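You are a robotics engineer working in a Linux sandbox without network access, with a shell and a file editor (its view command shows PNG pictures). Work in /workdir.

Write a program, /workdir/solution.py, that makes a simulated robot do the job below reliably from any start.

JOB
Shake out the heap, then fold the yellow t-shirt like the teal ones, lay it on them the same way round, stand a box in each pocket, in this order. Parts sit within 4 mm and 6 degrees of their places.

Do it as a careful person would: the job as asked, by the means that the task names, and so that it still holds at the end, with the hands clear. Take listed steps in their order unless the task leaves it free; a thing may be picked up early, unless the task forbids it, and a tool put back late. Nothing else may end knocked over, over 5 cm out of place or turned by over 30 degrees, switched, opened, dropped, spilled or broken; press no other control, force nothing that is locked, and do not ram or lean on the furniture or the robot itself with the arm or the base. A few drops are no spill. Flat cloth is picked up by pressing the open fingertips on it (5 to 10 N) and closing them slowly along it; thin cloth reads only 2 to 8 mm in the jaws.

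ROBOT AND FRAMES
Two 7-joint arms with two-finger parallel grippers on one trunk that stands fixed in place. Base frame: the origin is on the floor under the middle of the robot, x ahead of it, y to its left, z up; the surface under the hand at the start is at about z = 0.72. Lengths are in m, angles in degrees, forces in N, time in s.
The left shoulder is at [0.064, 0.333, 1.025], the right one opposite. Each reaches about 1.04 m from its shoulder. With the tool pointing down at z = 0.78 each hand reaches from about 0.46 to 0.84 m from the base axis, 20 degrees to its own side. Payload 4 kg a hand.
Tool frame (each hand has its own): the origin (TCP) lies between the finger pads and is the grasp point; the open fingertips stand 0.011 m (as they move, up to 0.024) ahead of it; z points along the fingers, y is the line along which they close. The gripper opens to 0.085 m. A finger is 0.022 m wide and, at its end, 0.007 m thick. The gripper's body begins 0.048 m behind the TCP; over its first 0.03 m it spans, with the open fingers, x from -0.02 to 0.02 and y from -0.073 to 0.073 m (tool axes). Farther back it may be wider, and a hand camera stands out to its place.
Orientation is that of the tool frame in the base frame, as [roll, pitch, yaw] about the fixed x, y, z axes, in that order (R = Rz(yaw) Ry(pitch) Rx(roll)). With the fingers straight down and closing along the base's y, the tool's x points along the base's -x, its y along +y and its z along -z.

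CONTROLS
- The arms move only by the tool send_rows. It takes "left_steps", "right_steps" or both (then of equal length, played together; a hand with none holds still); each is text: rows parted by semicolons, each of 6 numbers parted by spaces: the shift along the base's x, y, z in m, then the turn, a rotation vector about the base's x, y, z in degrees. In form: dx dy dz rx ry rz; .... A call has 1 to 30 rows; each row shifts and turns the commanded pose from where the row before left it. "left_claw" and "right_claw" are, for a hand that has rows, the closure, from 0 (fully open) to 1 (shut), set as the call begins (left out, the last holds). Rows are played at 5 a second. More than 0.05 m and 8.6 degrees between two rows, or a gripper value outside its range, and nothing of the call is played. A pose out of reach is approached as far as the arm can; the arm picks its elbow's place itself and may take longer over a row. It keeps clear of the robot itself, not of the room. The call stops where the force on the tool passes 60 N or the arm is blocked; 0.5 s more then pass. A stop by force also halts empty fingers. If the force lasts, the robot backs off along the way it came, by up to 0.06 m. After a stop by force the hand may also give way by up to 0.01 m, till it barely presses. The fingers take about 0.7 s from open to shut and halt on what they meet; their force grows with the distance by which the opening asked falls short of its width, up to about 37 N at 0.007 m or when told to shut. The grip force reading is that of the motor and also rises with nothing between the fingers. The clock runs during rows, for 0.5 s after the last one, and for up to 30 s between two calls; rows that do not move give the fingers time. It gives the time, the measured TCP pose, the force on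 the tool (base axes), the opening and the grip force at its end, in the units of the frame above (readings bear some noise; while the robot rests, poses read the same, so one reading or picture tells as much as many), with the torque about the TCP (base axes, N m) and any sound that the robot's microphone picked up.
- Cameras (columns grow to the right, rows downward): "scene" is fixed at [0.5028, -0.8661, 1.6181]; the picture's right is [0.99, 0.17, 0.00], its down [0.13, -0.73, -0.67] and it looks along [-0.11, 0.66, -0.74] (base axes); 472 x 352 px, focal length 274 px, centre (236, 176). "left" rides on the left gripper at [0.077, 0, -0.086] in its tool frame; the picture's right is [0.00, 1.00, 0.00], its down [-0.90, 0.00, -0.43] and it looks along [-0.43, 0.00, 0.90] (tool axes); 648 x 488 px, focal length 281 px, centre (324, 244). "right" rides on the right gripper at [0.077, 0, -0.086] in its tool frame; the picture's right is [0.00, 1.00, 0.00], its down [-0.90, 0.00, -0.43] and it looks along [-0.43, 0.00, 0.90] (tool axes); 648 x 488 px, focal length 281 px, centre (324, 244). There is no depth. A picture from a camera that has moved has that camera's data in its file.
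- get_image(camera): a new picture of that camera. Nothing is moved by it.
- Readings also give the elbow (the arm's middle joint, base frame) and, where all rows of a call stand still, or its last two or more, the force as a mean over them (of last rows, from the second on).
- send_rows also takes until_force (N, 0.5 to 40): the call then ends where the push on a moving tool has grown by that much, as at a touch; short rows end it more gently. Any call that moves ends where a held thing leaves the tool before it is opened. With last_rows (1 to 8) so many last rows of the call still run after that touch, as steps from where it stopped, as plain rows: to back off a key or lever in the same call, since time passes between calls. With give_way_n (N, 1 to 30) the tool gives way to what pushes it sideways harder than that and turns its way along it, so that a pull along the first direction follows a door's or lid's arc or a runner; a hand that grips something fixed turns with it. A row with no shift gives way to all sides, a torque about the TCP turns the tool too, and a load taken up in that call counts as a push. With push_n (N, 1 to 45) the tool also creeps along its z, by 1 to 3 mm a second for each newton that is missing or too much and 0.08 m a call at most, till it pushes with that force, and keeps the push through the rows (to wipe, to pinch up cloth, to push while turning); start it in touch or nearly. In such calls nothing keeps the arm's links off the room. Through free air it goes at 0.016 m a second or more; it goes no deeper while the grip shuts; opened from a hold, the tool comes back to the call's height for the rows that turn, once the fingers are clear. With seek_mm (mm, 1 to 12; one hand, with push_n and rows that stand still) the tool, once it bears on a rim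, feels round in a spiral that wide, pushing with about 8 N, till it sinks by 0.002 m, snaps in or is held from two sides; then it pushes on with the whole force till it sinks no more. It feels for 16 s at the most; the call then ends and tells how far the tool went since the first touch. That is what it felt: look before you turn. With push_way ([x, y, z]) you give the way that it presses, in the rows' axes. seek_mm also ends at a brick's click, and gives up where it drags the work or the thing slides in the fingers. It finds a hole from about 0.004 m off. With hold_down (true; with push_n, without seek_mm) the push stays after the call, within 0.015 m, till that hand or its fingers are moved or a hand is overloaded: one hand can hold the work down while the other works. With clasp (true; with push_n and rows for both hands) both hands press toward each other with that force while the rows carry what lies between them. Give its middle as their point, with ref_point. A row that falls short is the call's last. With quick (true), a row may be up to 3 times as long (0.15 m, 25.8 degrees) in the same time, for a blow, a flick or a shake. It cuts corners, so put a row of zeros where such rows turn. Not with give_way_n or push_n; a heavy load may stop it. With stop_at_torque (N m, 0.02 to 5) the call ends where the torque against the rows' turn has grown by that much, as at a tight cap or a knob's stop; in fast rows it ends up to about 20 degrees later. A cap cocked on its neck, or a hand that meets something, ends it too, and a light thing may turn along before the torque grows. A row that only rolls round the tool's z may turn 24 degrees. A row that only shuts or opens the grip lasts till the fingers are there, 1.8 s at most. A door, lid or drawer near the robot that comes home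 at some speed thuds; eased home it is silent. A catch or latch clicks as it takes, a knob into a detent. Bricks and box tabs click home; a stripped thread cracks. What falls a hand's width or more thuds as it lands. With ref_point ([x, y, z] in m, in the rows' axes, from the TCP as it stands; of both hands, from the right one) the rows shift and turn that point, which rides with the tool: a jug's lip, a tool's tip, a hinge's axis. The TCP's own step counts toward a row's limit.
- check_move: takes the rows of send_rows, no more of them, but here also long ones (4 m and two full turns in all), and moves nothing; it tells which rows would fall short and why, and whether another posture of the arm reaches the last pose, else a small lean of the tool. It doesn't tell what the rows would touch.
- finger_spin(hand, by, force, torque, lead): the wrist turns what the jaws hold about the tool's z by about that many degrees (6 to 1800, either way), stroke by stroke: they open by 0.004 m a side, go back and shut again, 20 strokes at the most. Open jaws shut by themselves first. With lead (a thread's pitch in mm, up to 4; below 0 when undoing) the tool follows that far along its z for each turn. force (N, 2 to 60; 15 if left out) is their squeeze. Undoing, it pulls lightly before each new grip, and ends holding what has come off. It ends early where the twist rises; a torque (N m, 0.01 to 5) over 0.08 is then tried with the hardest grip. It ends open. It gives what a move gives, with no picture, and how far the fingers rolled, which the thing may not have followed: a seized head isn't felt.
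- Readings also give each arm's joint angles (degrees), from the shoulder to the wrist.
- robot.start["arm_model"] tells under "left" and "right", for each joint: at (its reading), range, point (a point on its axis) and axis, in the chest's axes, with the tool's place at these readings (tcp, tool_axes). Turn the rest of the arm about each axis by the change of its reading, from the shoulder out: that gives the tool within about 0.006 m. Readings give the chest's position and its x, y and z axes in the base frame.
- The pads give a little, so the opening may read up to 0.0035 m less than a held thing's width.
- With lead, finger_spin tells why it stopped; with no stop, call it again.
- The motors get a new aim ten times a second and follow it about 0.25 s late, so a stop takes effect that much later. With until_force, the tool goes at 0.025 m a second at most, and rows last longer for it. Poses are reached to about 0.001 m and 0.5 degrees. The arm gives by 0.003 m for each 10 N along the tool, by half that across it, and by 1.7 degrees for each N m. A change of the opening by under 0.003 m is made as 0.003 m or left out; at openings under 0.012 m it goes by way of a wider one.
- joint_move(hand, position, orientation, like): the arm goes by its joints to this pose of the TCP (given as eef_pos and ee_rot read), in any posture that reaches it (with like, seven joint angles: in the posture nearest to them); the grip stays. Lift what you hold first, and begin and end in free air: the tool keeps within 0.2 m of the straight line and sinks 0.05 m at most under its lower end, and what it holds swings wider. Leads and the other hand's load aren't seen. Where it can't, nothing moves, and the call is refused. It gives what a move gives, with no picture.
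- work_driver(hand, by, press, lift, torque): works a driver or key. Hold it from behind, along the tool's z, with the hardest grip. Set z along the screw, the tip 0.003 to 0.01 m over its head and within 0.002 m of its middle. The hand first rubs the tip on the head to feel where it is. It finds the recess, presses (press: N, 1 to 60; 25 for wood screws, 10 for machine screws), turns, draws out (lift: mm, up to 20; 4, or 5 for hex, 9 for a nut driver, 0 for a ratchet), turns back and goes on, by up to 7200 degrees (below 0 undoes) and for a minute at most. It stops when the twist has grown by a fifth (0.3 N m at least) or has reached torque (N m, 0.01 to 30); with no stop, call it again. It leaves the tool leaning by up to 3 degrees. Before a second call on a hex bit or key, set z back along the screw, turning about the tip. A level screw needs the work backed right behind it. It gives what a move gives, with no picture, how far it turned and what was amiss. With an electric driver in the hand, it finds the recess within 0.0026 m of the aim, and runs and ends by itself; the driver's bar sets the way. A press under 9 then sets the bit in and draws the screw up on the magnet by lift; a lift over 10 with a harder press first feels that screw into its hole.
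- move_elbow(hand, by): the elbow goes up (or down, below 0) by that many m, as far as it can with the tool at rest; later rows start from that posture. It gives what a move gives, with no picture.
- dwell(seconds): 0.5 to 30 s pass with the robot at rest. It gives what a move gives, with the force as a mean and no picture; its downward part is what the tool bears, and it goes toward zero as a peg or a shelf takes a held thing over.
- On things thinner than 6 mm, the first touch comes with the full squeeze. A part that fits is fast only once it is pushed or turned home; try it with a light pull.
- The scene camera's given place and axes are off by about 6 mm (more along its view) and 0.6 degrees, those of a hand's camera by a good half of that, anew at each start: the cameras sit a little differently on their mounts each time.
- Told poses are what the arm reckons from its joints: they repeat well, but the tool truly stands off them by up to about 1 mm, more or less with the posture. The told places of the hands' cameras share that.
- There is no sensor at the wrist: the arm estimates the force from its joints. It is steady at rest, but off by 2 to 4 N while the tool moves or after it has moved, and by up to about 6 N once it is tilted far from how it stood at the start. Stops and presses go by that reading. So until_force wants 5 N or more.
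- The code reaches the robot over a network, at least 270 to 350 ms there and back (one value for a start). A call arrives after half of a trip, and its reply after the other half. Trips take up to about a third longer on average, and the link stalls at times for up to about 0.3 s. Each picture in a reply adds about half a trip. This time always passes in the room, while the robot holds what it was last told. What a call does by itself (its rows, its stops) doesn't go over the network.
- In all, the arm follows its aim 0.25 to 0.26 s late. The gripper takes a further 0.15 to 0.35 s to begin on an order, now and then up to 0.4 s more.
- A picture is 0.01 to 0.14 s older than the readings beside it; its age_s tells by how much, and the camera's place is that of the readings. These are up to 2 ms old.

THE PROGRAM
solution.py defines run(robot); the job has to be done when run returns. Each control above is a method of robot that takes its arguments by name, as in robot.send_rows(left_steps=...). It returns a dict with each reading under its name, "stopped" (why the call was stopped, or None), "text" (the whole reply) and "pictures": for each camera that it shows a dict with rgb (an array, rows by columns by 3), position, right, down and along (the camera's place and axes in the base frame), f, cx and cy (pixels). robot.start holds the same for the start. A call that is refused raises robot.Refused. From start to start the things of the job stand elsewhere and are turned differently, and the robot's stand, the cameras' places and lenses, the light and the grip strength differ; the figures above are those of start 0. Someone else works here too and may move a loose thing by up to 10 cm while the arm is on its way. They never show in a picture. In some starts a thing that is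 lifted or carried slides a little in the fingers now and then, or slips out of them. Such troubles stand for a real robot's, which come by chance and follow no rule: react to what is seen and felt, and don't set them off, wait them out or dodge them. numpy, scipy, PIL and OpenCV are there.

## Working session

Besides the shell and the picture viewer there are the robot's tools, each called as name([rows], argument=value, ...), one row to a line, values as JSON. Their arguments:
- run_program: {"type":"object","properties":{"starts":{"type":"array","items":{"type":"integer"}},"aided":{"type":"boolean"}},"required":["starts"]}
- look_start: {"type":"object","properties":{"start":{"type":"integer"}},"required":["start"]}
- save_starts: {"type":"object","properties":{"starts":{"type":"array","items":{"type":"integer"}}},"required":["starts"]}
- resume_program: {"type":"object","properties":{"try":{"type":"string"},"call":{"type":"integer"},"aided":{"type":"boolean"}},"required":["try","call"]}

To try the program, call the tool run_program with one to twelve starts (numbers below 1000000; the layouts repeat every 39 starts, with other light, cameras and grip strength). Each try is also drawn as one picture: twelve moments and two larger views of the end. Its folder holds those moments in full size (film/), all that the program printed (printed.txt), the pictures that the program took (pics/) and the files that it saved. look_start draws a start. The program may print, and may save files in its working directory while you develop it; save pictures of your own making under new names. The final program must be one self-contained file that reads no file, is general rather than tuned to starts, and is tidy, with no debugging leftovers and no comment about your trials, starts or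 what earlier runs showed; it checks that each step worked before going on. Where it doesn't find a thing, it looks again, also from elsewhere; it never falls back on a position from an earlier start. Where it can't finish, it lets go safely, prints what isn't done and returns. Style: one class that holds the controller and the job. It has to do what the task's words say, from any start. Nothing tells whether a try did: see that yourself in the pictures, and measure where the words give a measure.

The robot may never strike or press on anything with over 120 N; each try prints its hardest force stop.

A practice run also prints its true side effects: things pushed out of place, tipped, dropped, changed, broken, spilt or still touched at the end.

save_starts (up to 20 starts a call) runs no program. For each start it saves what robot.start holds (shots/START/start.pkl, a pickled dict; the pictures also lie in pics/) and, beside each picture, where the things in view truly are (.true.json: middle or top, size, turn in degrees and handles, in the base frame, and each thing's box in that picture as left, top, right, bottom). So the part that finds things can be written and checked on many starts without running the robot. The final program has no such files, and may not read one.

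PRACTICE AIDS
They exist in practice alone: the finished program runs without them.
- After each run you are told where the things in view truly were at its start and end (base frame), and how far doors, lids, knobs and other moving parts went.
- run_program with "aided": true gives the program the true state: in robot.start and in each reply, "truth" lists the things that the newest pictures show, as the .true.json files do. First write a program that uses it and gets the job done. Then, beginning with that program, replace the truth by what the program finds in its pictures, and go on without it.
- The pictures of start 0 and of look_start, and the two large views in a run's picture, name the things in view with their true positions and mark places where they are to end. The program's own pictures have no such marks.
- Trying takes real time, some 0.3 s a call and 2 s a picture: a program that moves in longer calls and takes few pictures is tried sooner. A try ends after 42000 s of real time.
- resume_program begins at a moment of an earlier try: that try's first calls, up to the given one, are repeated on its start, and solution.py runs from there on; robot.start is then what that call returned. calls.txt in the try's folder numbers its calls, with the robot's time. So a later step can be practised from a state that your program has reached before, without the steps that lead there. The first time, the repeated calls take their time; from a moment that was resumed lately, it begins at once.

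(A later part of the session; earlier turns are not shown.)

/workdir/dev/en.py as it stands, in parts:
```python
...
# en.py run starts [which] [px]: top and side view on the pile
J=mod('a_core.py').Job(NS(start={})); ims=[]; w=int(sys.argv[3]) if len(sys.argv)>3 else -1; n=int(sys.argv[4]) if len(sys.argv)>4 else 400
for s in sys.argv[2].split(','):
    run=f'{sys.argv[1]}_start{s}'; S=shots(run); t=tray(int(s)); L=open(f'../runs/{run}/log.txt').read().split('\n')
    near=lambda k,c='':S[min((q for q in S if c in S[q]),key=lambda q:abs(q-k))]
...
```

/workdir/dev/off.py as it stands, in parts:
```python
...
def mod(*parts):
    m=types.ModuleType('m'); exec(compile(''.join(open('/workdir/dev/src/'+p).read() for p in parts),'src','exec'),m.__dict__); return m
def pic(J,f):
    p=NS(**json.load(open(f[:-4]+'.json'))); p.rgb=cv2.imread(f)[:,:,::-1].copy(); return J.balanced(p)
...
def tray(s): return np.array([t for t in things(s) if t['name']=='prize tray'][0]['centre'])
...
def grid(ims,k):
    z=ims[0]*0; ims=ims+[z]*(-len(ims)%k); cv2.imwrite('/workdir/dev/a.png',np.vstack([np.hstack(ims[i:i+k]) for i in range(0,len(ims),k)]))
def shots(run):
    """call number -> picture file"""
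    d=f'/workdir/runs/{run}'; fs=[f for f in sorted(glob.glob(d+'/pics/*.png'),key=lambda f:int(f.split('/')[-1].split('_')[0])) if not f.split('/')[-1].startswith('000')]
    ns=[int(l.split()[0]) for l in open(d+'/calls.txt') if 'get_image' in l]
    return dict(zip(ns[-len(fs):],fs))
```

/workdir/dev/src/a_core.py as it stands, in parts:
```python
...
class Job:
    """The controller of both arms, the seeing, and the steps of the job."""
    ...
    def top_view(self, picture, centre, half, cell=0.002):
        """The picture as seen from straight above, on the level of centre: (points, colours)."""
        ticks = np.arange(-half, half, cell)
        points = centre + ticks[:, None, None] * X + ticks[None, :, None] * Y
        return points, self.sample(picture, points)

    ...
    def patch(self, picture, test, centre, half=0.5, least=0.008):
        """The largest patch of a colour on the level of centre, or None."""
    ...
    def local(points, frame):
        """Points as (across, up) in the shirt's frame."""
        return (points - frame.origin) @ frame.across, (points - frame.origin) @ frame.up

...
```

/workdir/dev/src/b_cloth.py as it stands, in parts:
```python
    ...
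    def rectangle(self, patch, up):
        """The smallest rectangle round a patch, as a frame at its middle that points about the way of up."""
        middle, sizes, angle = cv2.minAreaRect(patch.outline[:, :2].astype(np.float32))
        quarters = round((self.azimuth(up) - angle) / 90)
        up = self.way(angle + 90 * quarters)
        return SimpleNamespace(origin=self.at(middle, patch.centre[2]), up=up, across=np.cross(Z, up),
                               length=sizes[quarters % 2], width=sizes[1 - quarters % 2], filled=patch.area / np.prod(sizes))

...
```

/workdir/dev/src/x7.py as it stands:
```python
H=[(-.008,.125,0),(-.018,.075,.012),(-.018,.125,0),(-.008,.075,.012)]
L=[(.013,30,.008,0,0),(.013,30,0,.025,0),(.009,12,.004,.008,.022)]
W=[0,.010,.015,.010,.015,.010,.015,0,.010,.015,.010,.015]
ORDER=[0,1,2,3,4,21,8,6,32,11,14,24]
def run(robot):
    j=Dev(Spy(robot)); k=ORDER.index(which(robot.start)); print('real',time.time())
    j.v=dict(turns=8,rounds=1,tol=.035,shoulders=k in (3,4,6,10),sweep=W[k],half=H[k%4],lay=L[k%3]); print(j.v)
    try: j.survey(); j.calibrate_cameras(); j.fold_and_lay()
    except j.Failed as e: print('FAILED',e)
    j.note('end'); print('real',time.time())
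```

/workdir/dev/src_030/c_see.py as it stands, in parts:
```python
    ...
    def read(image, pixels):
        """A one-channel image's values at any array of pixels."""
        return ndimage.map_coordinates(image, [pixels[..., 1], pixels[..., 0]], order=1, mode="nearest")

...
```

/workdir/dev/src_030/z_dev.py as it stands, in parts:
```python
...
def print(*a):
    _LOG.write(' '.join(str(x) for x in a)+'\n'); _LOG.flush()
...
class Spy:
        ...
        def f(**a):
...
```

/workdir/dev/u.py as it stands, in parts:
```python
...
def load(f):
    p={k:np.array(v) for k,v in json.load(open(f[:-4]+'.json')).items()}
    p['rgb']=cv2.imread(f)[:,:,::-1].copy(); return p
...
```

```bash
cd /workdir/dev; cat src/d_boxes.py
```

```text
    # ------------------------------------------------------------------ looking at pockets and boxes

    def calibrate(self, hand, block, spread, views):
        """Finds how a camera sits on its hand, from differently turned pictures of the block, whose
        place is known to within spread. Returns the block's place, or None if the pictures do not fit."""
        middle = block[:3] + self.upright(block[3]) @ BLOCK_MIDDLE
        pictures = [self.look(middle, np.array(offset), yaw, hand) for *offset, yaw in views]
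        change, share = self.fit_edges(
            pictures, "brightness", lambda c, p: self.rim_edges(self.remounted(p, c[4:]), block + c[:4]),
            np.r_[spread, spread, spread / 5, 200 * spread, MOUNT_SPREAD], (14, 10, 6, 4, 2, 2))
        self.note(f"calib {hand} {(block + change[:4]).round(4)} {change[4:].round(4).tolist()} {share:.2f}")
        if share < 0.6:
            return None
        self.mount[hand] += change[4:]
        return block + change[:4]

    def calibrate_cameras(self):
        """Finds the block of pockets, which lies before the pile, and sets both hand cameras right by it."""
        near = self.at(self.pile - 0.19 * self.collar, POCKET_RIM)
        for height in (0.32, 0.38, 0.44, 0.35):
            block = self.find_block(self.look(near, height * Z), near, self.azimuth(self.collar) - 90)
            if block is not None:
                block = self.calibrate("right", block, 0.005, RIGHT_VIEWS)
            if block is not None:
                break
        else:
            raise self.Failed("the pockets are not to be seen")
        self.block = self.first_block = block
        self.make_way()
        for _ in range(2):
            if self.calibrate("left", block, 0.0005, LEFT_VIEWS) is not None:
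                break
        self.stand({"left": self.parked("left")})

    def see_pockets(self):
        """Checks the block's place. Returns the pictures, and which pockets hold a box as they should."""
        for _ in range(3):
            pictures = [self.look(self.pockets(self.block).mean(0), np.array([0.02, y, 0.27])) for y in (0.07, -0.07)]
            block, share = self.refit_block(pictures, self.block, 0.002, (5, 3, 2))
            self.note(f"pockets {(block - self.block).round(4)} {share:.2f}")
            if share > 0.5:
                self.block, self.collar = block, self.way(block[3] + 90)
                self.pile = self.at(block[:3] + 0.22 * self.collar, PILE_TOP)
                return pictures, np.array([self.sits(pictures, k) for k in range(len(POCKETS))])
            block = self.find_block(self.look(self.block[:3], 0.4 * Z), self.block, self.block[3])
            if block is not None:
                self.block = self.refit_block(pictures, block, 0.005, (8, 5, 3))[0]
        raise self.Failed("the pockets are not to be seen")

    def seat(self, block, pocket, turn=0):
        """The pose of a box that stands in a pocket."""
        return SimpleNamespace(centre=self.pockets(block)[pocket] + BOX[2] / 2 * Z, axes=self.upright(block[3] + turn),
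                               pocket=pocket, turn=turn, cost=3 * pocket)

    def sits(self, pictures, pocket):
        """Whether a box stands upright on the pocket's floor."""
        seat = self.seat(self.block, pocket)
        if not self.orange(pictures, seat.centre + np.outer([0, 0.01, 0.02], Z)).any():
            return False
        box = self.refit_box(pictures, seat, [0.002] * 3 + [0.5] * 3)
        off, turn = self.mismatch(box, seat)
        self.note(f"sits {pocket} [{off * 1e3:.1f}] {turn:.1f} {box.share:.2f}")
        return box.share > 0.75 and off < 0.007 and turn < 8

    @staticmethod
    def mismatch(box, other):
        """How far the tops of two boxes are apart, and by how much one is turned against the other."""
        apart = box.centre - other.centre + (box.axes - other.axes)[:, 2] * BOX[2] / 2
        return np.linalg.norm(apart), np.degrees(Rotation.from_matrix(other.axes.T @ box.axes).magnitude())

    def ground(self, seated):
        """Points 2 mm apart on the table, the tray, the pile and the boxes that are in their pockets."""
        points = self.pile - [0.35, 0.55, 0] + 0.002 * np.stack([*np.mgrid[:360, :520], np.zeros((360, 520))], -1)
        axes, heights = self.upright(self.block[3]), np.full(points.shape[:2], TABLE)
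        things = [(self.at(self.block, 0) + 0.163 * axes[:, 1], (0.25, 0.39), POCKET_RIM), (self.pile, (0.21, 0.25), PILE_TOP + 0.04)]
        things += [(floor, BOX[:2], SEATED_TOP) for floor in self.pockets(self.block)[seated]]
        for middle, size, top in things:
            heights[(abs((points - middle) @ axes[:, :2]) < np.array(size) / 2).all(-1)] = top
        points[..., 2] = heights
        return points

    def loose(self, pictures, ground):
        """Where on the ground loose boxes are, and a point under each."""
        raised = ndimage.maximum_filter(ground[..., 2] == SEATED_TOP, 11)
        covered = self.orange(pictures, ground + 0.02 * Z) & ~raised
        depth, feet = ndimage.gaussian_filter(0.002 * ndimage.distance_transform_edt(covered), 2), []
        while depth.max() > 0.008:
            feet.append(ground.reshape(-1, 3)[depth.argmax()])
            depth[np.linalg.norm((ground - feet[-1])[..., :2], axis=-1) < 0.036] = 0
        return covered, feet

    def survey_boxes(self, pictures, ground):
        """Looks for loose boxes to the tray's right, and failing that on it and to its left."""
        for y in (-0.24, 0, 0.26):
            pictures = pictures + [self.look(self.at(self.pile + [x, y, 0], TABLE), np.array([0, side, 0.46]))
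                                   for x, side in ((-0.14, -0.07), (0.06, -0.07), (0.06, 0.1), (-0.14, 0.1))]
            covered, feet = self.loose(pictures, ground)
            if feet:
                return covered, sorted(feet, key=lambda foot: (-foot[2], foot[0]))
        raise self.Failed("no box is to be seen for the empty pockets")

    def see_box(self, foot, ground):
        """The box near a point, or None, and the ground that its neighbours cover."""
        pictures = [self.look(foot + 0.03 * Z, np.array([x, y, 0.24])) for x, y in ((-0.06, 0.08), (0.04, 0.02), (-0.03, -0.09))]
        covered, feet = self.loose(pictures, ground)
        feet = [f for f in feet if np.linalg.norm((f - foot)[:2]) < 0.035]
        return (self.find_box(pictures, feet[0]) if feet else None), covered

    # ------------------------------------------------------------------ handling boxes

    def tool_for(self, box, grasp):
        """The TCP and the tool's axes that go with a box's pose, for a grasp in the box's frame."""
        return box.centre + (box.axes @ grasp.tcp[..., None])[..., 0], box.axes @ grasp.axes

    def grasps(self):
        """All grasps near an end of a box, across its width or its depth."""
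        angles = np.array([(yaw, 0, lean) for yaw in (0, 90, 180, 270) for lean in range(-174, 181, 6)], float)
        axes = self.frame(angles)
        end = np.where(abs(angles[:, 2:]) > 90, -Z, Z)
        return SimpleNamespace(tcp=end * (BOX[2] / 2 - 0.017) - 0.012 * axes[..., 2], axes=axes,
                               width=abs(axes[..., 1]) @ BOX, lean=np.minimum(abs(angles[:, 2]), 180 - abs(angles[:, 2])))

    def hand_points(self, openings):
        """Points on the fingers, the camera and the wrist, in the tool's axes, for each opening."""
        finger = np.array([(x, s * y, z) for x in (-0.011, 0, 0.011) for s in (1, -1)
                           for y, z in ((0.002, 0.02), (0.007, 0.02), (0.008, 0), (0.012, -0.017), (0.026, -0.03))])
        body = [(x, y, -0.048) for x in (-0.02, 0.02) for y in np.linspace(-0.073, 0.073, 7)]
        body += [(0.04 - 0.05 * z) * self.way(a) + z * Z for a in range(0, 360, 45) for z in np.arange(-0.36, -0.07, 0.04)]
        body += [CAMERA + [x, y, z] for x in (-0.02, 0.02) for y in (-0.03, 0, 0.03) for z in (-0.02, 0.02)]
        return np.hstack([finger + np.sign(finger * Y) * openings[:, None, None] / 2, np.tile(body, (len(openings), 1, 1))])

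    def hindrance(self, box, grasps, play, heights):
        """For each grasp of a box, a cost that is zero where the arm reaches it and the hand, its jaws
        open by that much play, touches nothing."""
        tcp, axes = self.tool_for(box, grasps)
        points = tcp[:, None] + self.hand_points(grasps.width + play) @ axes.transpose(0, 2, 1)
        depth = np.maximum(heights(points) + 0.001 - points[..., 2], 0).max(1)
        aloft = np.c_[tcp[:, :2], np.full(len(tcp), CLEAR_HEIGHT)]
        return 1000 * depth + self.strain("right", tcp, axes) + self.strain("right", aloft, axes)

    def goals(self, seated, heights):
        """Where a box may be put: into a pocket, or else on clear table, standing or lying, to be taken anew."""
        goals = [self.seat(self.block, k, turn) for k, floor in enumerate(self.pockets(self.block)) for turn in (0, 180)
                 if not seated[k] and heights(floor) <= POCKET_RIM]
        around = np.array([r * self.way(a) for r in (0.02, 0.05, 0.07) for a in range(0, 360, 20)])
        spots = [self.at(self.pile + [x, y, 0], TABLE) for y in (-0.33, -0.39) for x in np.arange(-0.16, 0.11, 0.05)]
        spots = [spot for spot in spots if heights(spot + around).max() == TABLE]
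        for spot in sorted(spots, key=lambda spot: abs(np.linalg.norm((spot - SHOULDER["right"])[:2]) - 0.47))[:3]:
            goals += [SimpleNamespace(centre=spot + abs(axes[2]) @ BOX / 2 * Z, axes=axes, pocket=None,
                                      cost=100 + 100 * (axes[2, 2] < 0.5))
                      for axes in self.resting(range(0, 360, 30))]
        return goals

    @staticmethod
    def height_map(box, covered, ground):
        """A function that gives the height of whatever lies under some points, this box aside."""
        own = (abs((ground + 0.02 * Z - box.centre) @ box.axes) < BOX / 2 + 0.006).all(-1)
        others = ndimage.binary_opening(covered & ~own, iterations=3)
        tops = ndimage.maximum_filter(ground[..., 2] + 0.072 * others, 3)

        def heights(points):
            cells = np.clip(np.round((points - ground[0, 0])[..., :2] / 0.002).astype(int), 0, np.array(tops.shape) - 1)
            return tops[cells[..., 0], cells[..., 1]]

        return heights

    def plan_box(self, box, heights, seated):
        """The best (cost, grasp, goal) for a box."""
        grasps, options = self.grasps(), []
        taking = (30 * self.hindrance(box, grasps, 0.008, heights) + 0.4 * grasps.lean
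                  + self.chance.uniform(0, 2, len(grasps.lean))
                  + np.minimum(5 * self.hindrance(box, grasps, 0.02, heights), 30))
        goals = self.goals(seated, heights)
        putting = [30 * self.hindrance(goal, grasps, 0.008, heights) for goal in goals]
        for goal, there in zip(goals, putting):
            better = [costs for other, costs in zip(goals, putting) if other.cost < goal.cost - 50]
            costs = taking + there + goal.cost + ((there + np.min(better, axis=0)).min() if better else 0)
            for k in np.argsort(costs)[:3]:
                grasp = SimpleNamespace(tcp=grasps.tcp[k], axes=grasps.axes[k], width=grasps.width[k])
                ends = [self.unwound("right", self.aloft(self.as_pose(*self.tool_for(b, grasp)))) for b in (box, goal)]
                path = np.linspace(*ends, 7)
                cost = (costs[k] + 3 * self.strain("right", path[:, :3], self.frame(path[:, 3:])).max()
                        + 0.04 * sum(abs(end[3] - 180) for end in ends))
                options.append((cost, grasp, goal))
        return min(options, key=lambda option: option[0], default=(np.inf, None, None))

    @staticmethod
    def aloft(pose):
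        return np.r_[pose[:2], CLEAR_HEIGHT, pose[3:]]

    def see_held(self, picture, grasp):
        """Corrects the grasp by how the box shows between the fingers, and returns the box."""
        pose = self.pose("right")
        axes = self.frame(pose[3:]) @ grasp.axes.T
        closing = abs(grasp.axes[:, 1])
        spread = np.r_[0.005 - 0.004 * closing, 1 + 6 * closing]
        prior = SimpleNamespace(centre=pose[:3] - axes @ grasp.tcp, axes=axes)
        box = self.refit_box([picture], prior, spread, (36, 18, 8, 4, 3), rows=410)
        self.held(prior, box, grasp)
        if box.share < 0.4:
            raise self.Failed("the box is not held as it should be")
        grasp.tcp, grasp.axes = (pose[:3] - box.centre) @ box.axes, box.axes.T @ self.frame(pose[3:])
        return box

    def feel_down(self, pose, force=7):
        """Goes down to a pose, or till something is touched. Returns by how much it stays above it."""
        for _ in range(2):
            self.move({"right": [pose]}, step=0.005, until_force=force)
            if self.pose("right")[2] - pose[2] < 0.004 or self.now["right_wrist_force"][2] > force - 3:
                break
        return self.pose("right")[2] - pose[2]

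    def take_box(self, box, grasp):
        """Looks at the box once more from just above it, grips it lightly and lifts it."""
        up = box.axes[:, np.argmax(abs(box.axes[2]))]
        back = np.r_[0.05 * up * np.sign(up[2]), 0, 0, 0]
        pose = self.as_pose(*self.tool_for(box, grasp))
        self.stand({"right": self.aloft(pose + back)})
        self.go({"right": [pose + back]}, {"right": grasp.width + 0.016}, rest=1)
        seen = self.refit_box([self.picture("right")], box, [0.002] * 3 + [1] * 3, (14, 8, 4, 3), rows=410)
        self.note(f"hover {((seen.centre - box.centre) * 1e3).round(1)} {seen.share:.2f}")
        if seen.share < 0.45 or np.linalg.norm(seen.centre - box.centre) > 0.007:
            raise self.Failed("the box is no longer where it was")
        pose[:2] += (seen.centre - box.centre)[:2]
        self.go({"right": [pose + back / 1.6]})
        if self.feel_down(pose) > 0.005:
            raise self.Failed("something is in the fingers' way")
        self.jaws({"right": grasp.width - SQUEEZE})
        self.jaws({"right": grasp.width - SQUEEZE}, rows=2)
        self.gripping = True
        self.go({"right": [pose + back / 2]}, step=0.015, rest=1)
        self.see_held(self.picture("right"), grasp)

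    def route(self, goal, grasp, heights):
        """Poses that carry the held box to above its goal: clear of all things but no higher,
        and in a curve away from the table's edge."""
        ends = self.pose("right"), self.raised(self.as_pose(*self.tool_for(goal, grasp)), HOVER)
        poses = np.linspace(*(self.unwound("right", end) for end in ends), 13)
        poses[:, 0] += np.sin(np.linspace(0, np.pi, 13)) * max(self.pile[0] - 0.17 - poses[6, 0], 0)
        box = ((np.mgrid[:3, :3, :3].reshape(3, -1).T - 1) * BOX / 2 - grasp.tcp) @ grasp.axes
        held = np.vstack([box, self.hand_points(np.array([grasp.width]))[0]])
        points = poses[:, None, :3] + held @ self.frame(poses[:, 3:]).transpose(0, 2, 1)
        under = np.max([heights(points + 0.012 * self.way(a)) for a in range(0, 360, 60)], axis=0)
        poses[:, 2] = ndimage.maximum_filter1d(poses[:, 2] + (under + 0.016 - points[..., 2]).max(1), 3)
        return poses

    def corner_first(self, seat, grasp):
        """Poses that dip one corner of the tilted box into the pocket, slide it into the pocket's corner,
        and there set the box upright. The tray is light, so the corner is chosen to nudge it back, if at all."""
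        options = []
        for corner in np.array([(1, 1, 0), (1, -1, 0), (-1, 1, 0), (-1, -1, 0)]):
            nook = seat.centre + seat.axes @ (corner * POCKET / 2) + (POCKET_DEPTH - BOX[2] / 2) * Z
            poses = []
            for inset, height, tilted in ((5, 6, 1), (5, -5, 1), (5, -5.5, 1), (1.4, -6, 1), (1.4, -6, 1),
                                          (0.9, -6, 0.6), (0.5, -6, 0.3), (0.5, -6, 0), (1, -10, 0)):
                axes = seat.axes @ Rotation.from_rotvec(tilted * np.cross(Z, corner) * [11, 8, 0], degrees=True).as_matrix()
                centre = nook + (height * Z - inset * seat.axes @ corner) / 1000 - axes @ ((corner - Z) * BOX / 2)
                poses.append(self.as_pose(*self.tool_for(SimpleNamespace(centre=centre, axes=axes), grasp)))
            strain = self.strain("right", poses[1][:3], self.frame(poses[1][3:]))
            drift = (self.block - self.first_block)[:3] @ seat.axes @ corner
            options.append((strain + 1000 * drift - 0.5 * corner @ grasp.axes[:, 0], poses))
        return min(options, key=lambda option: option[0])[1]

    def put_box(self, goal, grasp):
        """Lines the held box up with its goal by sight, lowers it, sees that it is there, and lets go."""
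        def over(height):
            return self.raised(self.as_pose(*self.tool_for(goal, grasp)), height)

        for _ in range(5):
            aim = over(HOVER)
            self.go({"right": [self.at_least(self.pose("right"), aim[2]), aim]}, step=0.02, rest=1)
            picture = self.picture("right")
            self.see_held(picture, grasp)
            if goal.pocket is None:
                if self.feel_down(over(-0.002)) < 0.009:
                    return self.free_box(grasp)
                continue
            block, share = self.refit_block([picture], self.block, 0.001, (8, 4, 3))
            self.note(f"rim {((block - self.block) * 1e3).round(1)} {share:.2f}")
            if share < 0.3:
                raise self.Failed("the pockets are no longer where they were")
            goal = self.seat(block, goal.pocket, goal.turn)
            if np.linalg.norm(self.wrap(over(HOVER) - aim) / [1, 1, 1, 1000, 1000, 1000]) > 0.008:
                continue
            self.go({"right": self.corner_first(goal, grasp)}, step=0.004)
            above = self.feel_down(over(0), force=12)
            box = self.refit_box([self.picture("right")], goal, [0.004] * 3 + [1] * 3, (18, 8, 4, 3), rows=410)
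            off, turn = self.mismatch(box, goal)
            self.held(goal, box, grasp)
            self.note(f"above {above:.4f} off {off:.4f} turn {turn:.0f} {box.share:.2f}")
            if above < 0.008 and off < 0.009 and turn < 12 and box.share > 0.3:
                return self.free_box(grasp)
        raise self.Failed("the box would not go down into its place")

    @staticmethod
    def at_least(pose, z):
        return np.r_[pose[:2], max(pose[2], z), pose[3:]]

    def free_box(self, grasp):
        self.jaws({"right": grasp.width + 0.01})
        self.gripping = False
        self.go({"right": [self.aloft(self.pose("right"))]}, step=0.025)

    def move_box(self, grasp, goal, box, heights):
        """Takes a box to its goal. If that fails with the box in hand, puts it back where it was."""
        try:
            self.take_box(box, grasp)
            self.go({"right": self.route(goal, grasp, heights)}, step=0.035)
            self.put_box(goal, grasp)
        except self.Failed as trouble:
            print(trouble)
            self.move({"right": [self.aloft(self.pose("right"))]}, step=0.025)
            if self.gripping and self.now["right_grip_force"] > 2:
                pose = self.as_pose(*self.tool_for(box, grasp))
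                self.move({"right": [self.aloft(pose), self.raised(pose, 0.04)]}, step=0.03)
                self.feel_down(pose)
                self.free_box(grasp)
            self.gripping = False

    def is_seated(self, box):
        return any(off < 0.007 and turn < 8 for off, turn in (self.mismatch(box, self.seat(self.block, k, turn))
                                                               for k in range(len(POCKETS)) for turn in (0, 180)))

    def fill_pockets(self):
        """Stands one box after another in the pockets, looking anew each time."""
        for _ in range(20):
            pictures, seated = self.see_pockets()
            if seated.all():
                return
            ground = self.ground(seated)
            covered, feet = self.survey_boxes(pictures, ground)
            options = [(np.inf,)]
            for foot in feet:
                box, near = self.see_box(foot, ground)
                if box and not self.is_seated(box):
                    heights = self.height_map(box, covered | near, ground)
                    options.append((*self.plan_box(box, heights, seated), box, heights))
                    self.report(box, *options[-1][:3])
                    if options[-1][0] < 100:
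                        break
            cost, *plan = min(options, key=lambda option: option[0])
            if cost < 600:
                self.move_box(*plan)
        raise self.Failed("not every pocket holds a box")

    # ------------------------------------------------------------------ the job

    def work(self):
        """Does the steps in their order, and makes sure that the shirt still lies as it should at the end."""
        left_to_do = "the shirt and the boxes"
        try:
            self.survey()
            self.calibrate_cameras()
            for _ in range(2):
                self.fold_and_lay()
                left_to_do = "the boxes"
                self.fill_pockets()
                if self.lies_on_pile(0.028):
                    print("done")
                    return
                left_to_do = "the shirt"
            raise self.Failed("it did not stay on the pile")
        except (self.Failed, self.robot.Refused) as trouble:
            print(f"not done: {left_to_do} ({trouble})")
            if self.pile is not None:
                self.let_go()
                self.stand({h: self.parked(h) for h in HANDS})
```

```bash
cd /workdir/dev; python3 fv.py 030 0,1,3,8,6,14 0 250; for s in 0 1 3 8 6 14 21 4 32 24; do echo $s $(grep -A3 " half " ../runs/030_start$s/log.txt | grep " u+ \|packet" | cut -d' ' -f3- | cut -c1-110); done
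```

```text
0
1
3
8
6
14
21
4
32
24
```

View /workdir/dev/a.png

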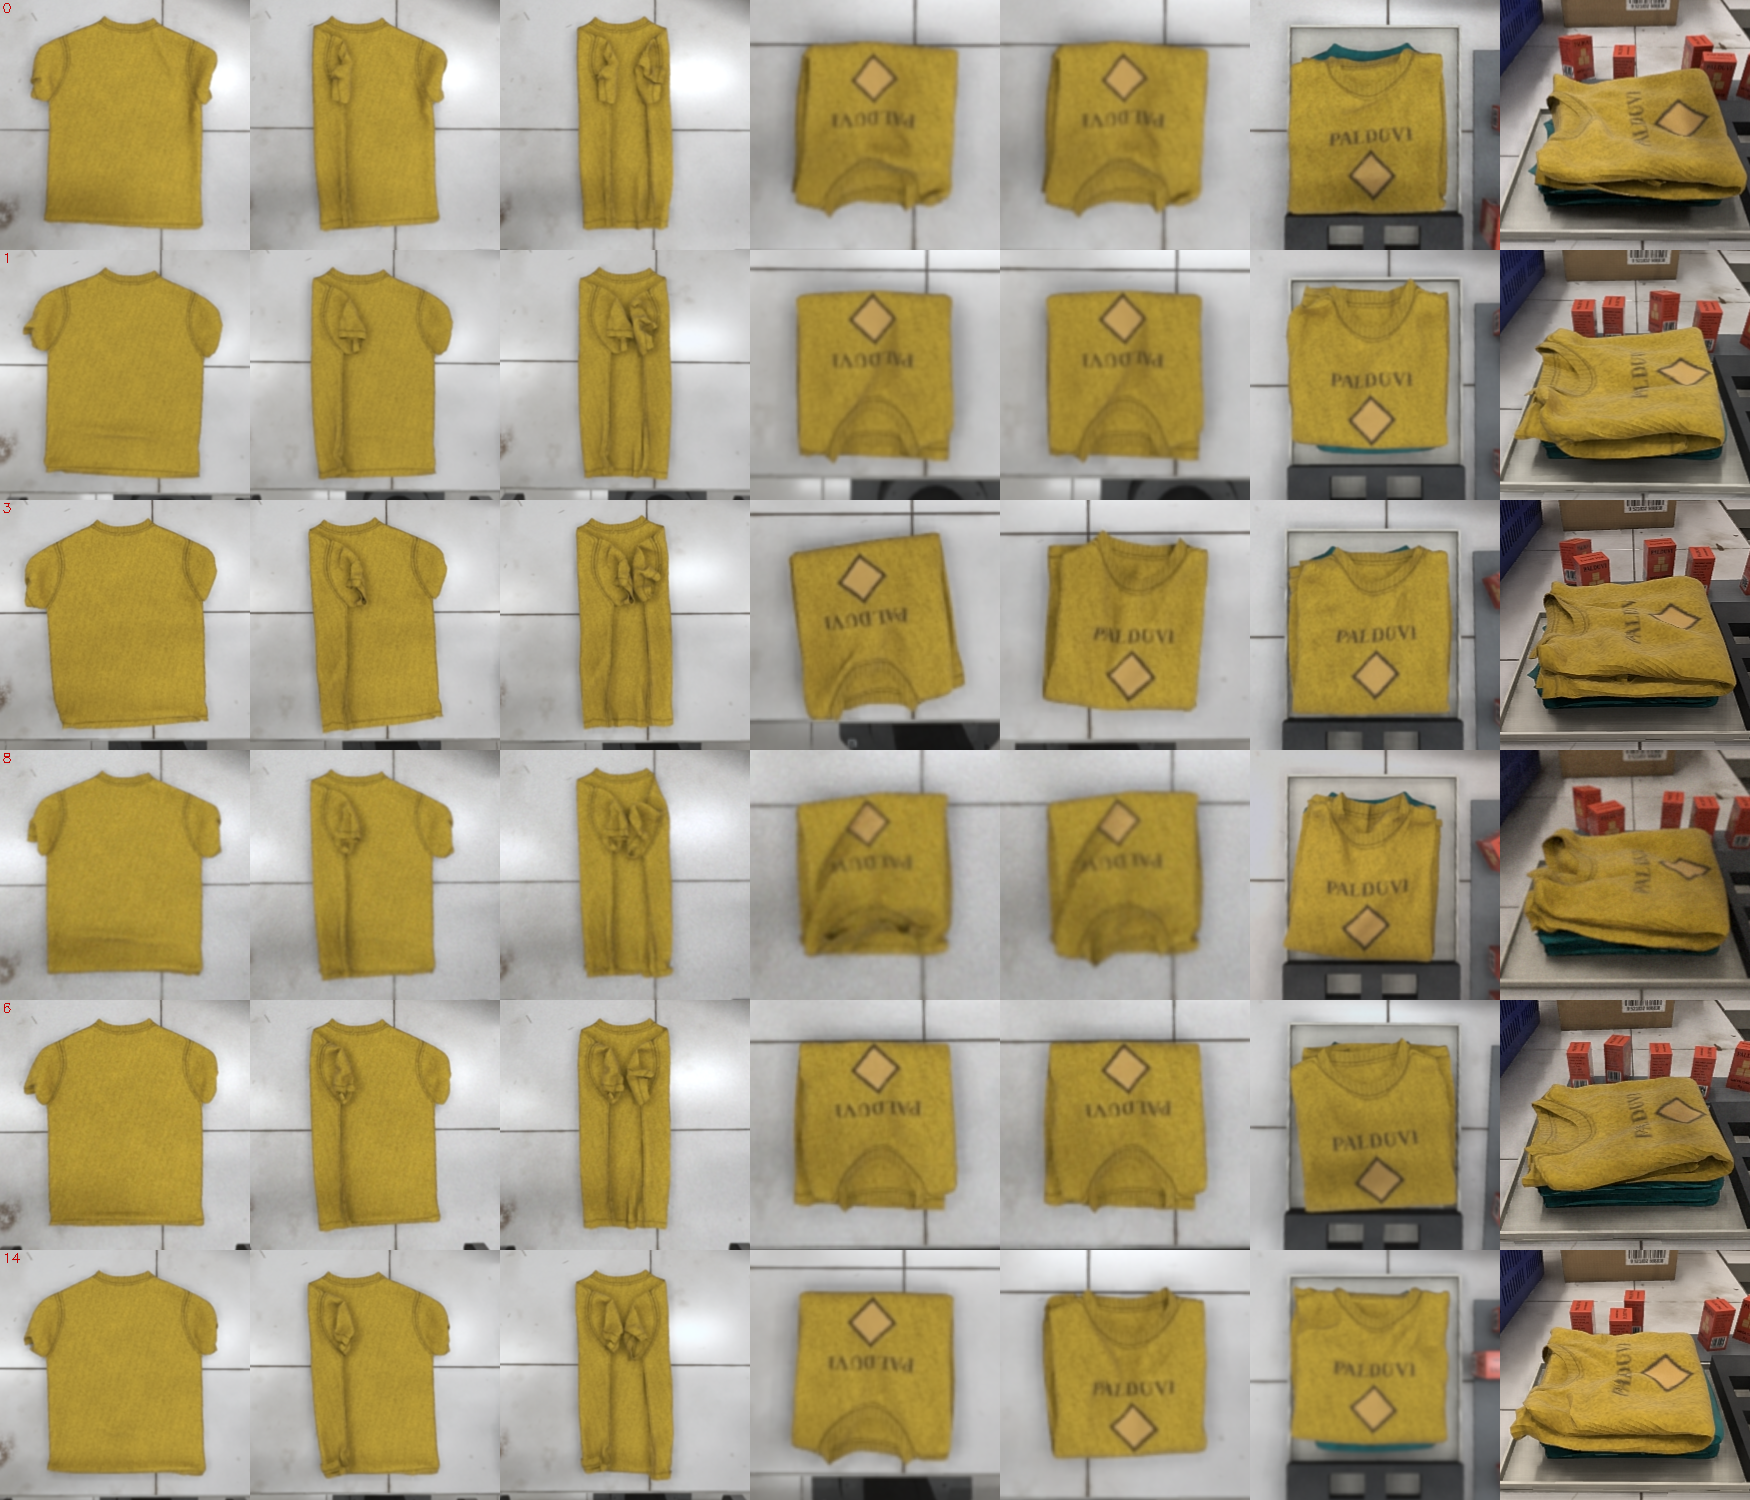

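```bash
cd /workdir/dev; cat src_030/x7.py; sed -n '/def fold_half/,/def rectangle/p' src_030/b_cloth.py; for s in 0 1 3 8 6 14 21 4 32 24; do echo "== $s $(grep -m1 "^{" ../runs/030_start$s/log.txt)"; grep -v " pic " ../runs/030_start$s/log.txt | grep -B9 -m1 " packet " | grep " u+ \|packet\|pinched" | sed 's/ j\[[^]]*\]//g; s/ F\[[^]]*\]//g' | cut -d' ' -f3- | cut -c1-150; done; python3 -c "
import json,glob
for s in (0,1,7):
    T=json.load(open(glob.glob(f'../shots/{s}/pics/*scene*.true.json')[0] if glob.glob(f'../shots/{s}/pics/*scene*.true.json') else glob.glob(f'../shots/{s}/*scene*.true.json')[0]))
    T=T if isinstance(T,list) else T.get('things',T)
    print([t for t in T if 'shirt' in t['name']])
"
```

```text
H=[(.035,.014,0,.022,.03,.008,.072),(.026,.010,0,.017,.04,.004,.066)]
L=[(.045,-.002,.01,.013,30,.006,0),(.045,-.002,.01,.013,30,.006,.032),(.04,.012,0,.013,30,.006,.038)]
ORDER=[0,1,2,3,4,21,8,6,32,11,14,24]
def run(robot):
    j=Dev(Spy(robot)); k=ORDER.index(which(robot.start)); print('real',time.time())
    j.v=dict(turns=8,rounds=1,shoulders=k%4<2,half=H[k%2],lay=L[k%3]); print(j.v)
    try: j.survey(); j.calibrate_cameras(); j.fold_and_lay()
    except j.Failed as e: print('FAILED',e)
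    j.note('end'); print('real',time.time())
    def fold_half(self, shirt, frame):
        """Turns the collar end over till it lies just beyond the hem. Returns how far the hem, which is
        then hidden, lies from the crease, and the folded shirt's frame."""
        opening, inset, beyond, low, stroke, rise, apart = self.v["half"]
        plans = {}
        for h in HANDS:
            u, hem_u = (self.middle(shirt, frame, v) + out * SIDE[h] for v, out in ((0.34, apart), (0.04, apart + 0.003)))
            grasp = frame.origin + u * frame.across + (self.end(shirt, frame, 1, u, 0.003) - inset) * frame.up
            landing = frame.origin + hem_u * frame.across + (inset + opening / 2 - beyond) * frame.up
            points = self.arc(self.at(grasp, TABLE), self.at(landing, TABLE + low), 0.125, 20, -0.12 * SIDE[h] * Y)
            plans[h] = self.plan(h, points, self.azimuth(frame.up), slack=45, camera=SIDE[h] * Y, flip=True)
        self.pinch(plans, dict.fromkeys(HANDS, -frame.up), opening, level=TABLE + 0.001)
        self.carry({h: plan[1:] for h, plan in plans.items()})
        self.note("half")
        self.peek()
        self.release(dict.fromkeys(HANDS, -stroke * frame.up), rise=rise)
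        for height in (0.014, 0.009, None):
            shirt = self.see_shirt(0.01)
            self.profile(shirt, frame)
            middle = self.middle(shirt, frame, 0.06)
            tips = [self.end(shirt, frame, -1, middle + u, 0.014) for u in (0.048, -0.048)]
            self.note(f"tips {np.round(tips, 3)}")
            if max(tips) < -0.009 or height is None:
                break
            self.smooth_collar(frame.origin + middle * frame.across, -frame.up, height)
        return self.end(shirt, frame, 1, 0, 0.06), self.packet(shirt, -frame.up)

    def smooth_collar(self, edge, outward, height):
        """Strokes a collar that has curled back out over the edge of the folded shirt."""
        hand = "left" if edge[1] > 0 else "right"
        line = ((-0.06, 0.08), (-0.06, 0.012), (-0.03, 0.003), (0.035, 0), (0.045, 0.08))
        points = [(self.at(edge + x * outward, TABLE + height + z), -Z) for x, z in line]
        self.stand({OTHER[hand]: self.parked(OTHER[hand])})
        self.go({hand: self.plan(hand, points, self.azimuth(outward) + 90)}, {hand: 0.06}, step=0.025)

    def rectangle(self, patch, up):
== 0 {'turns': 8, 'rounds': 1, 'shoulders': True, 'half': (0.035, 0.014, 0, 0.022, 0.03, 0.008, 0.072), 'lay': (0.045, -0.002, 0.01, 0.013, 30, 0.006, 0)}
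pinched | l [704, 191, 759, -89, 0, 6] gap 0.0036 | r [700, 34, 760, 76, 3, 30] gap 0.0036
v -0.007 0.205 u+ [84, 82, 81, 79, 72] u- [109, 111, 114, 119, 119]
v -0.007 0.205 u+ [84, 82, 81, 79, 72] u- [109, 111, 114, 119, 119]
v -0.007 0.205 u+ [85, 82, 81, 79, 72] u- [109, 111, 114, 119, 119]
packet [0.395 0.101 0.73 ] 178 L=0.215 W=0.199 filled=0.92 print=0.133
== 1 {'turns': 8, 'rounds': 1, 'shoulders': True, 'half': (0.026, 0.01, 0, 0.017, 0.04, 0.004, 0.066), 'lay': (0.045, -0.002, 0.01, 0.013, 30, 0.006, 0.032)}
pinched | l [770, 240, 760, -89, 0, 21] gap 0.0015 | r [763, 91, 760, 61, 3, 30] gap 0.0015
v -0.001 0.211 u+ [91, 92, 92, 91, 92] u- [97, 101, 100, 100, 100]
v -0.001 0.210 u+ [91, 92, 92, 91, 92] u- [97, 101, 100, 99, 99]
v -0.003 0.210 u+ [91, 90, 92, 91, 92] u- [97, 103, 100, 100, 101]
packet [0.464 0.165 0.73 ] -179 L=0.213 W=0.196 filled=0.96 print=0.147
== 3 {'turns': 8, 'rounds': 1, 'shoulders': False, 'half': (0.026, 0.01, 0, 0.017, 0.04, 0.004, 0.066), 'lay': (0.045, -0.002, 0.01, 0.013, 30, 0.006, 0)}
v 0.000 0.438 u+ [96, 96, 96, 94, 89, 88, 87, 86, 84, 82] u- [87, 89, 92, 95, 97, 98, 98, 101, 100, 94]
pinched | l [734, 222, 758, -88, 0, 6] gap 0.0000 | r [727, 78, 761, 77, 3, 27] gap 0.0000
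pinched | l [728, 222, 758, -88, 0, 6] gap 0.0021 | r [721, 77, 760, 76, 3, 27] gap 0.0021
v -0.023 0.206 u+ [88, 90, 95, 99, 101] u- [95, 110, 102, 97, 91]
packet [0.406 0.149 0.73 ] -173 L=0.216 W=0.201 filled=0.94 print=0.150
== 8 {'turns': 8, 'rounds': 1, 'shoulders': False, 'half': (0.035, 0.014, 0, 0.022, 0.03, 0.008, 0.072), 'lay': (0.045, -0.002, 0.01, 0.013, 30, 0.006, 0)}
pinched | l [706, 244, 758, -88, 0, 6] gap 0.0033 | r [698, 86, 758, 77, 3, 27] gap 0.0020
v 0.003 0.209 u+ [87, 88, 89, 87] u- [96, 101, 101, 99]
v -0.007 0.208 u+ [87, 88, 89, 88, 88] u- [94, 101, 102, 100, 99]
v -0.016 0.204 u+ [85, 87, 89, 90, 90] u- [97, 101, 103, 99, 95]
packet [0.402 0.16  0.73 ] -175 L=0.217 W=0.193 filled=0.92 print=0.126
== 6 {'turns': 8, 'rounds': 1, 'shoulders': False, 'half': (0.026, 0.01, 0, 0.017, 0.04, 0.004, 0.066), 'lay': (0.045, -0.002, 0.01, 0.013, 30, 0.006, 0.032)}
v -0.008 0.204 u+ [87, 87, 88, 86, 83] u- [114, 114, 111, 109, 106]
v -0.008 0.204 u+ [87, 87, 88, 86, 83] u- [114, 114, 111, 109, 106]
v -0.010 0.204 u+ [87, 87, 88, 86, 83] u- [114, 114, 111, 109, 106]
packet [0.343 0.064 0.73 ] 180 L=0.214 W=0.202 filled=0.96 print=0.151
== 14 {'turns': 8, 'rounds': 1, 'shoulders': False, 'half': (0.035, 0.014, 0, 0.022, 0.03, 0.008, 0.072), 'lay': (0.045, -0.002, 0.01, 0.013, 30, 0.006, 0.032)}
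pinched | l [364, -36, 756, -176, 0, 0] gap 0.0032 | r [660, -53, 756, -176, 0, -3] gap 0.0035
v -0.020 0.420 u+ [94, 98, 97, 96, 95, 92, 88, 87, 88, 83] u- [83, 89, 93, 95, 98, 96, 97, 100, 100, 93]
pinched | l [712, 187, 758, -88, 0, 6] gap 0.0029 | r [719, 32, 759, 92, 0, 24] gap 0.0019
v -0.023 0.194 u+ [88, 87, 82, 77, 73] u- [109, 114, 117, 117, 118]
packet [0.41  0.091 0.73 ] -180 L=0.212 W=0.202 filled=0.94 print=0.144
== 21 {'turns': 8, 'rounds': 1, 'shoulders': True, 'half': (0.026, 0.01, 0, 0.017, 0.04, 0.004, 0.066), 'lay': (0.04, 0.012, 0, 0.013, 30, 0.006, 0.038)}
pinched | l [708, -51, 759, -90, 0, 21] gap 0.0020 | r [701, -193, 758, 90, 0, 6] gap 0.0020
v -0.008 0.210 u+ [74, 80, 82, 79, 77] u- [113, 113, 112, 112, 110]
v -0.009 0.208 u+ [74, 80, 82, 79, 76] u- [112, 113, 112, 112, 110]
v -0.010 0.208 u+ [74, 80, 82, 79, 77] u- [111, 114, 112, 112, 110]
packet [ 0.404 -0.136  0.73 ] 179 L=0.216 W=0.202 filled=0.91 print=0.159
== 4 {'turns': 8, 'rounds': 1, 'shoulders': True, 'half': (0.035, 0.014, 0, 0.022, 0.03, 0.008, 0.072), 'lay': (0.045, -0.002, 0.01, 0.013, 30, 0.006, 0.032)}
pinched | l [738, 298, 757, -84, 0, 6] gap 0.0020 | r [736, 141, 761, 66, 3, 30] gap 0.0024
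v -0.003 0.211 u+ [104, 103, 97, 94, 92] u- [95, 115, 113, 108, 106]
v -0.003 0.211 u+ [104, 103, 97, 94, 92] u- [95, 115, 113, 107, 106]
v -0.003 0.211 u+ [103, 103, 97, 94, 91] u- [100, 115, 114, 107, 106]
packet [0.445 0.191 0.73 ] -174 L=0.214 W=0.220 filled=0.90 print=0.146
== 32 {'turns': 8, 'rounds': 1, 'shoulders': True, 'half': (0.035, 0.014, 0, 0.022, 0.03, 0.008, 0.072), 'lay': (0.04, 0.012, 0, 0.013, 30, 0.006, 0.038)}
v -0.001 0.215 u+ [87, 91, 92, 90, 87] u- [100, 102, 120, 126, 103]
v -0.001 0.215 u+ [88, 92, 92, 90, 87] u- [100, 101, 120, 125, 103]
v -0.002 0.215 u+ [88, 92, 92, 90, 87] u- [100, 101, 120, 127, 103]
packet [0.46  0.201 0.73 ] -175 L=0.216 W=0.224 filled=0.85 print=0.138
== 24 {'turns': 8, 'rounds': 1, 'shoulders': False, 'half': (0.026, 0.01, 0, 0.017, 0.04, 0.004, 0.066), 'lay': (0.04, 0.012, 0, 0.013, 30, 0.006, 0.038)}
pinched | l [768, 146, 761, -86, 0, 18] gap 0.0016 | r [763, -4, 759, 79, 0, 27] gap 0.0019
v 0.001 0.214 u+ [90, 93, 91, 88, 81] u- [115, 113, 112, 110, 105]
v -0.000 0.214 u+ [92, 94, 92, 88, 82] u- [114, 113, 112, 110, 105]
v -0.010 0.206 u+ [93, 96, 94, 89, 83] u- [117, 115, 113, 110, 103]
packet [0.46  0.048 0.73 ] -174 L=0.215 W=0.212 filled=0.92 print=0.138
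[{'name': 'yellow t-shirt', 'centre': [0.706, 0.474, 0.752], 'corners': [[0.825, 0.519, 0.728], [0.753, 0.572, 0.722], [0.605, 0.405, 0.723], [0.653, 0.374, 0.724]], 'top_z': 0.831, 'own_corners': [[0.708, 0.395, 0.721], [0.702, 0.467, 0.721], [0.806, 0.521, 0.721], [0.627, 0.421, 0.721]], 'lies_open': 0.21, 'neck': [0.731, 0.558, 0.725], 'box': [295, 93, 335, 124]}, {'name': 'folded teal t-shirt', 'centre': [0.517, -0.328, 0.755], 'size': [0.189, 0.229, 0.021], 'yaw': -90.0, 'tilt': 0, 'foot_top_z': [0.745, 0.766], 'box': [232, 206, 295, 256]}, {'name': 'folded teal t-shirt', 'centre': [0.52, -0.332, 0.734], 'size': [0.189, 0.229, 0.021], 'yaw': -90.0, 'tilt': 0, 'foot_top_z': [0.722, 0.746], 'box': [231, 235, 293, 260]}]
[{'name': 'yellow t-shirt', 'centre': [0.837, 0.527, 0.752], 'corners': [[0.959, 0.563, 0.728], [0.891, 0.622, 0.722], [0.731, 0.465, 0.723], [0.778, 0.43, 0.724]], 'top_z': 0.831, 'own_corners': [[0.834, 0.447, 0.721], [0.833, 0.52, 0.721], [0.94, 0.567, 0.721], [0.755, 0.479, 0.721]], 'lies_open': 0.21, 'neck': [0.868, 0.608, 0.725], 'box': [282, 260, 343, 343]}, {'name': 'folded teal t-shirt', 'centre': [0.617, -0.278, 0.755], 'size': [0.189, 0.229, 0.021], 'yaw': -90.0, 'tilt': 0, 'foot_top_z': [0.745, 0.766], 'box': [96, 138, 159, 188]}, {'name': 'folded teal t-shirt', 'centre': [0.62, -0.282, 0.734], 'size': [0.189, 0.229, 0.021], 'yaw': -90.0, 'tilt': 0, 'foot_top_z': [0.722, 0.746], 'box': [98, 152, 160, 191]}]
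[{'name': 'yellow t-shirt', 'centre': [0.708, 0.423, 0.752], 'corners': [[0.83, 0.459, 0.728], [0.762, 0.518, 0.722], [0.603, 0.361, 0.723], [0.649, 0.326, 0.724]], 'top_z': 0.831, 'own_corners': [[0.705, 0.343, 0.721], [0.704, 0.416, 0.721], [0.811, 0.463, 0.721], [0.626, 0.375, 0.721]], 'lies_open': 0.2, 'neck': [0.739, 0.504, 0.725], 'box': [310, 99, 358, 130]}, {'name': 'folded teal t-shirt', 'centre': [0.517, -0.378, 0.755], 'size': [0.189, 0.229, 0.021], 'yaw': -90.0, 'tilt': 0, 'foot_top_z': [0.745, 0.766], 'box': [213, 201, 286, 259]}, {'name': 'folded teal t-shirt', 'centre': [0.52, -0.382, 0.734], 'size': [0.189, 0.229, 0.021], 'yaw': -90.0, 'tilt': 0, 'foot_top_z': [0.722, 0.746], 'box': [213, 227, 285, 263]}]
```

```bash
cd /workdir/dev; cat off.py; cat > q4.py <<'E'
from off import *
from scipy import ndimage
J=mod('a_core.py','b_cloth.py').Job(NS(start={})); ims=[]
for r,ss in (('025','all'),('030','0 1 3 8 6 14 21'),('031','0 2 8 6 32')):
  for s in (ss.split() if ss!='all' else []):
    run=f'{r}_start{s}'; S=shots(run); t=tray(int(s)); L=open(f'../runs/{run}/log.txt').read().split('\n')
    near=lambda k,c='':S[min((q for q in S if c in S[q]),key=lambda q:abs(q-k))]
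    k=[int(l.split()[0][1:]) for l in L if 'on pile' in l][0]
    p=pic(J,near(k,'right')); c=np.array([t[0]+.057,t[1]+.002,.779]); sh=J.patch(p,J.is_yellow,c,.4); f=J.rectangle(sh,np.array([1.,0,0]))
    b=sh.colour[:,2]/sh.colour[:,1]; u,v=J.local(sh.points,f); inner=(abs(u)<.07)&(abs(v)<f.length/2-.006); m=(b>np.median(b)+.1)&inner
    g=sh.colour[:,1]; g=g/np.median(g); plain=(abs(u)<.07)&(v>-.005)&(v<.085)
    print(run,'print %.1f cm2 at %.3f %.3f (from crease %.3f)'%(m.sum()*.04,np.median(u[m]),np.median(v[m]),np.median(v[m])+f.length/2),'dark %.3f %.3f'%((g[plain]<.8).mean(),(g[plain]<.7).mean()),'std %.3f'%g[plain].std())
    pts,col=J.top_view(p,f.origin,.13,.001); G=col[...,1]; hp=ndimage.gaussian_filter(G,1)/ndimage.gaussian_filter(G,8); ims.append(cv2.cvtColor(np.clip((hp[::-1,::-1]-.6)*400,0,255).astype('u1'),8))
grid(ims,6)
E
python3 q4.py
```

```text
import sys,types,json,glob,cv2,numpy as np
from types import SimpleNamespace as NS
def mod(*parts):
    m=types.ModuleType('m'); exec(compile(''.join(open('/workdir/dev/src/'+p).read() for p in parts),'src','exec'),m.__dict__); return m
def pic(J,f):
    p=NS(**json.load(open(f[:-4]+'.json'))); p.rgb=cv2.imread(f)[:,:,::-1].copy(); return J.balanced(p)
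def things(s): return json.load(open(f'/workdir/shots/{s%39}/pics/000_scene.true.json'))['things']
def tray(s): return np.array([t for t in things(s) if t['name']=='prize tray'][0]['centre'])
def canvas(J,p,c,half=0.3,res=0.002):
    pts,col=J.top_view(p,np.array(c,float),half,res); im=np.clip(col*200,0,255).astype('u1')[::-1,::-1,::-1].copy(); n=im.shape[0]
    return im,lambda q:(int(round(n-1-(q[1]-c[1]+half)/res)),int(round(n-1-(q[0]-c[0]+half)/res)))
def grid(ims,k):
    z=ims[0]*0; ims=ims+[z]*(-len(ims)%k); cv2.imwrite('/workdir/dev/a.png',np.vstack([np.hstack(ims[i:i+k]) for i in range(0,len(ims),k)]))
def shots(run):
    """call number -> picture file"""
    d=f'/workdir/runs/{run}'; fs=[f for f in sorted(glob.glob(d+'/pics/*.png'),key=lambda f:int(f.split('/')[-1].split('_')[0])) if not f.split('/')[-1].startswith('000')]
    ns=[int(l.split()[0]) for l in open(d+'/calls.txt') if 'get_image' in l]
    return dict(zip(ns[-len(fs):],fs))
030_start0 print 24.0 cm2 at -0.004 -0.049 (from crease 0.056) dark 0.021 0.009 std 0.085
030_start1 print 23.8 cm2 at -0.004 -0.069 (from crease 0.038) dark 0.022 0.000 std 0.070
030_start3 print 23.1 cm2 at -0.007 -0.054 (from crease 0.051) dark 0.031 0.010 std 0.080
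030_start8 print 23.3 cm2 at -0.008 -0.063 (from crease 0.045) dark 0.059 0.009 std 0.113
030_start6 print 22.8 cm2 at -0.000 -0.070 (from crease 0.037) dark 0.000 0.000 std 0.063
030_start14 print 21.8 cm2 at -0.005 -0.052 (from crease 0.046) dark 0.027 0.003 std 0.070
030_start21 print 27.9 cm2 at 0.003 -0.034 (from crease 0.086) dark 0.065 0.017 std 0.092
031_start0 print 21.3 cm2 at -0.003 -0.077 (from crease 0.031) dark 0.023 0.002 std 0.103
031_start2 print 22.8 cm2 at 0.009 -0.055 (from crease 0.053) dark 0.084 0.025 std 0.113
031_start8 print 20.9 cm2 at -0.002 -0.071 (from crease 0.032) dark 0.065 0.005 std 0.111
031_start6 print 17.7 cm2 at 0.004 -0.069 (from crease 0.121) dark 0.203 0.061 std 0.144
031_start32 print 23.5 cm2 at -0.014 -0.052 (from crease 0.049) dark 0.100 0.023 std 0.104
```

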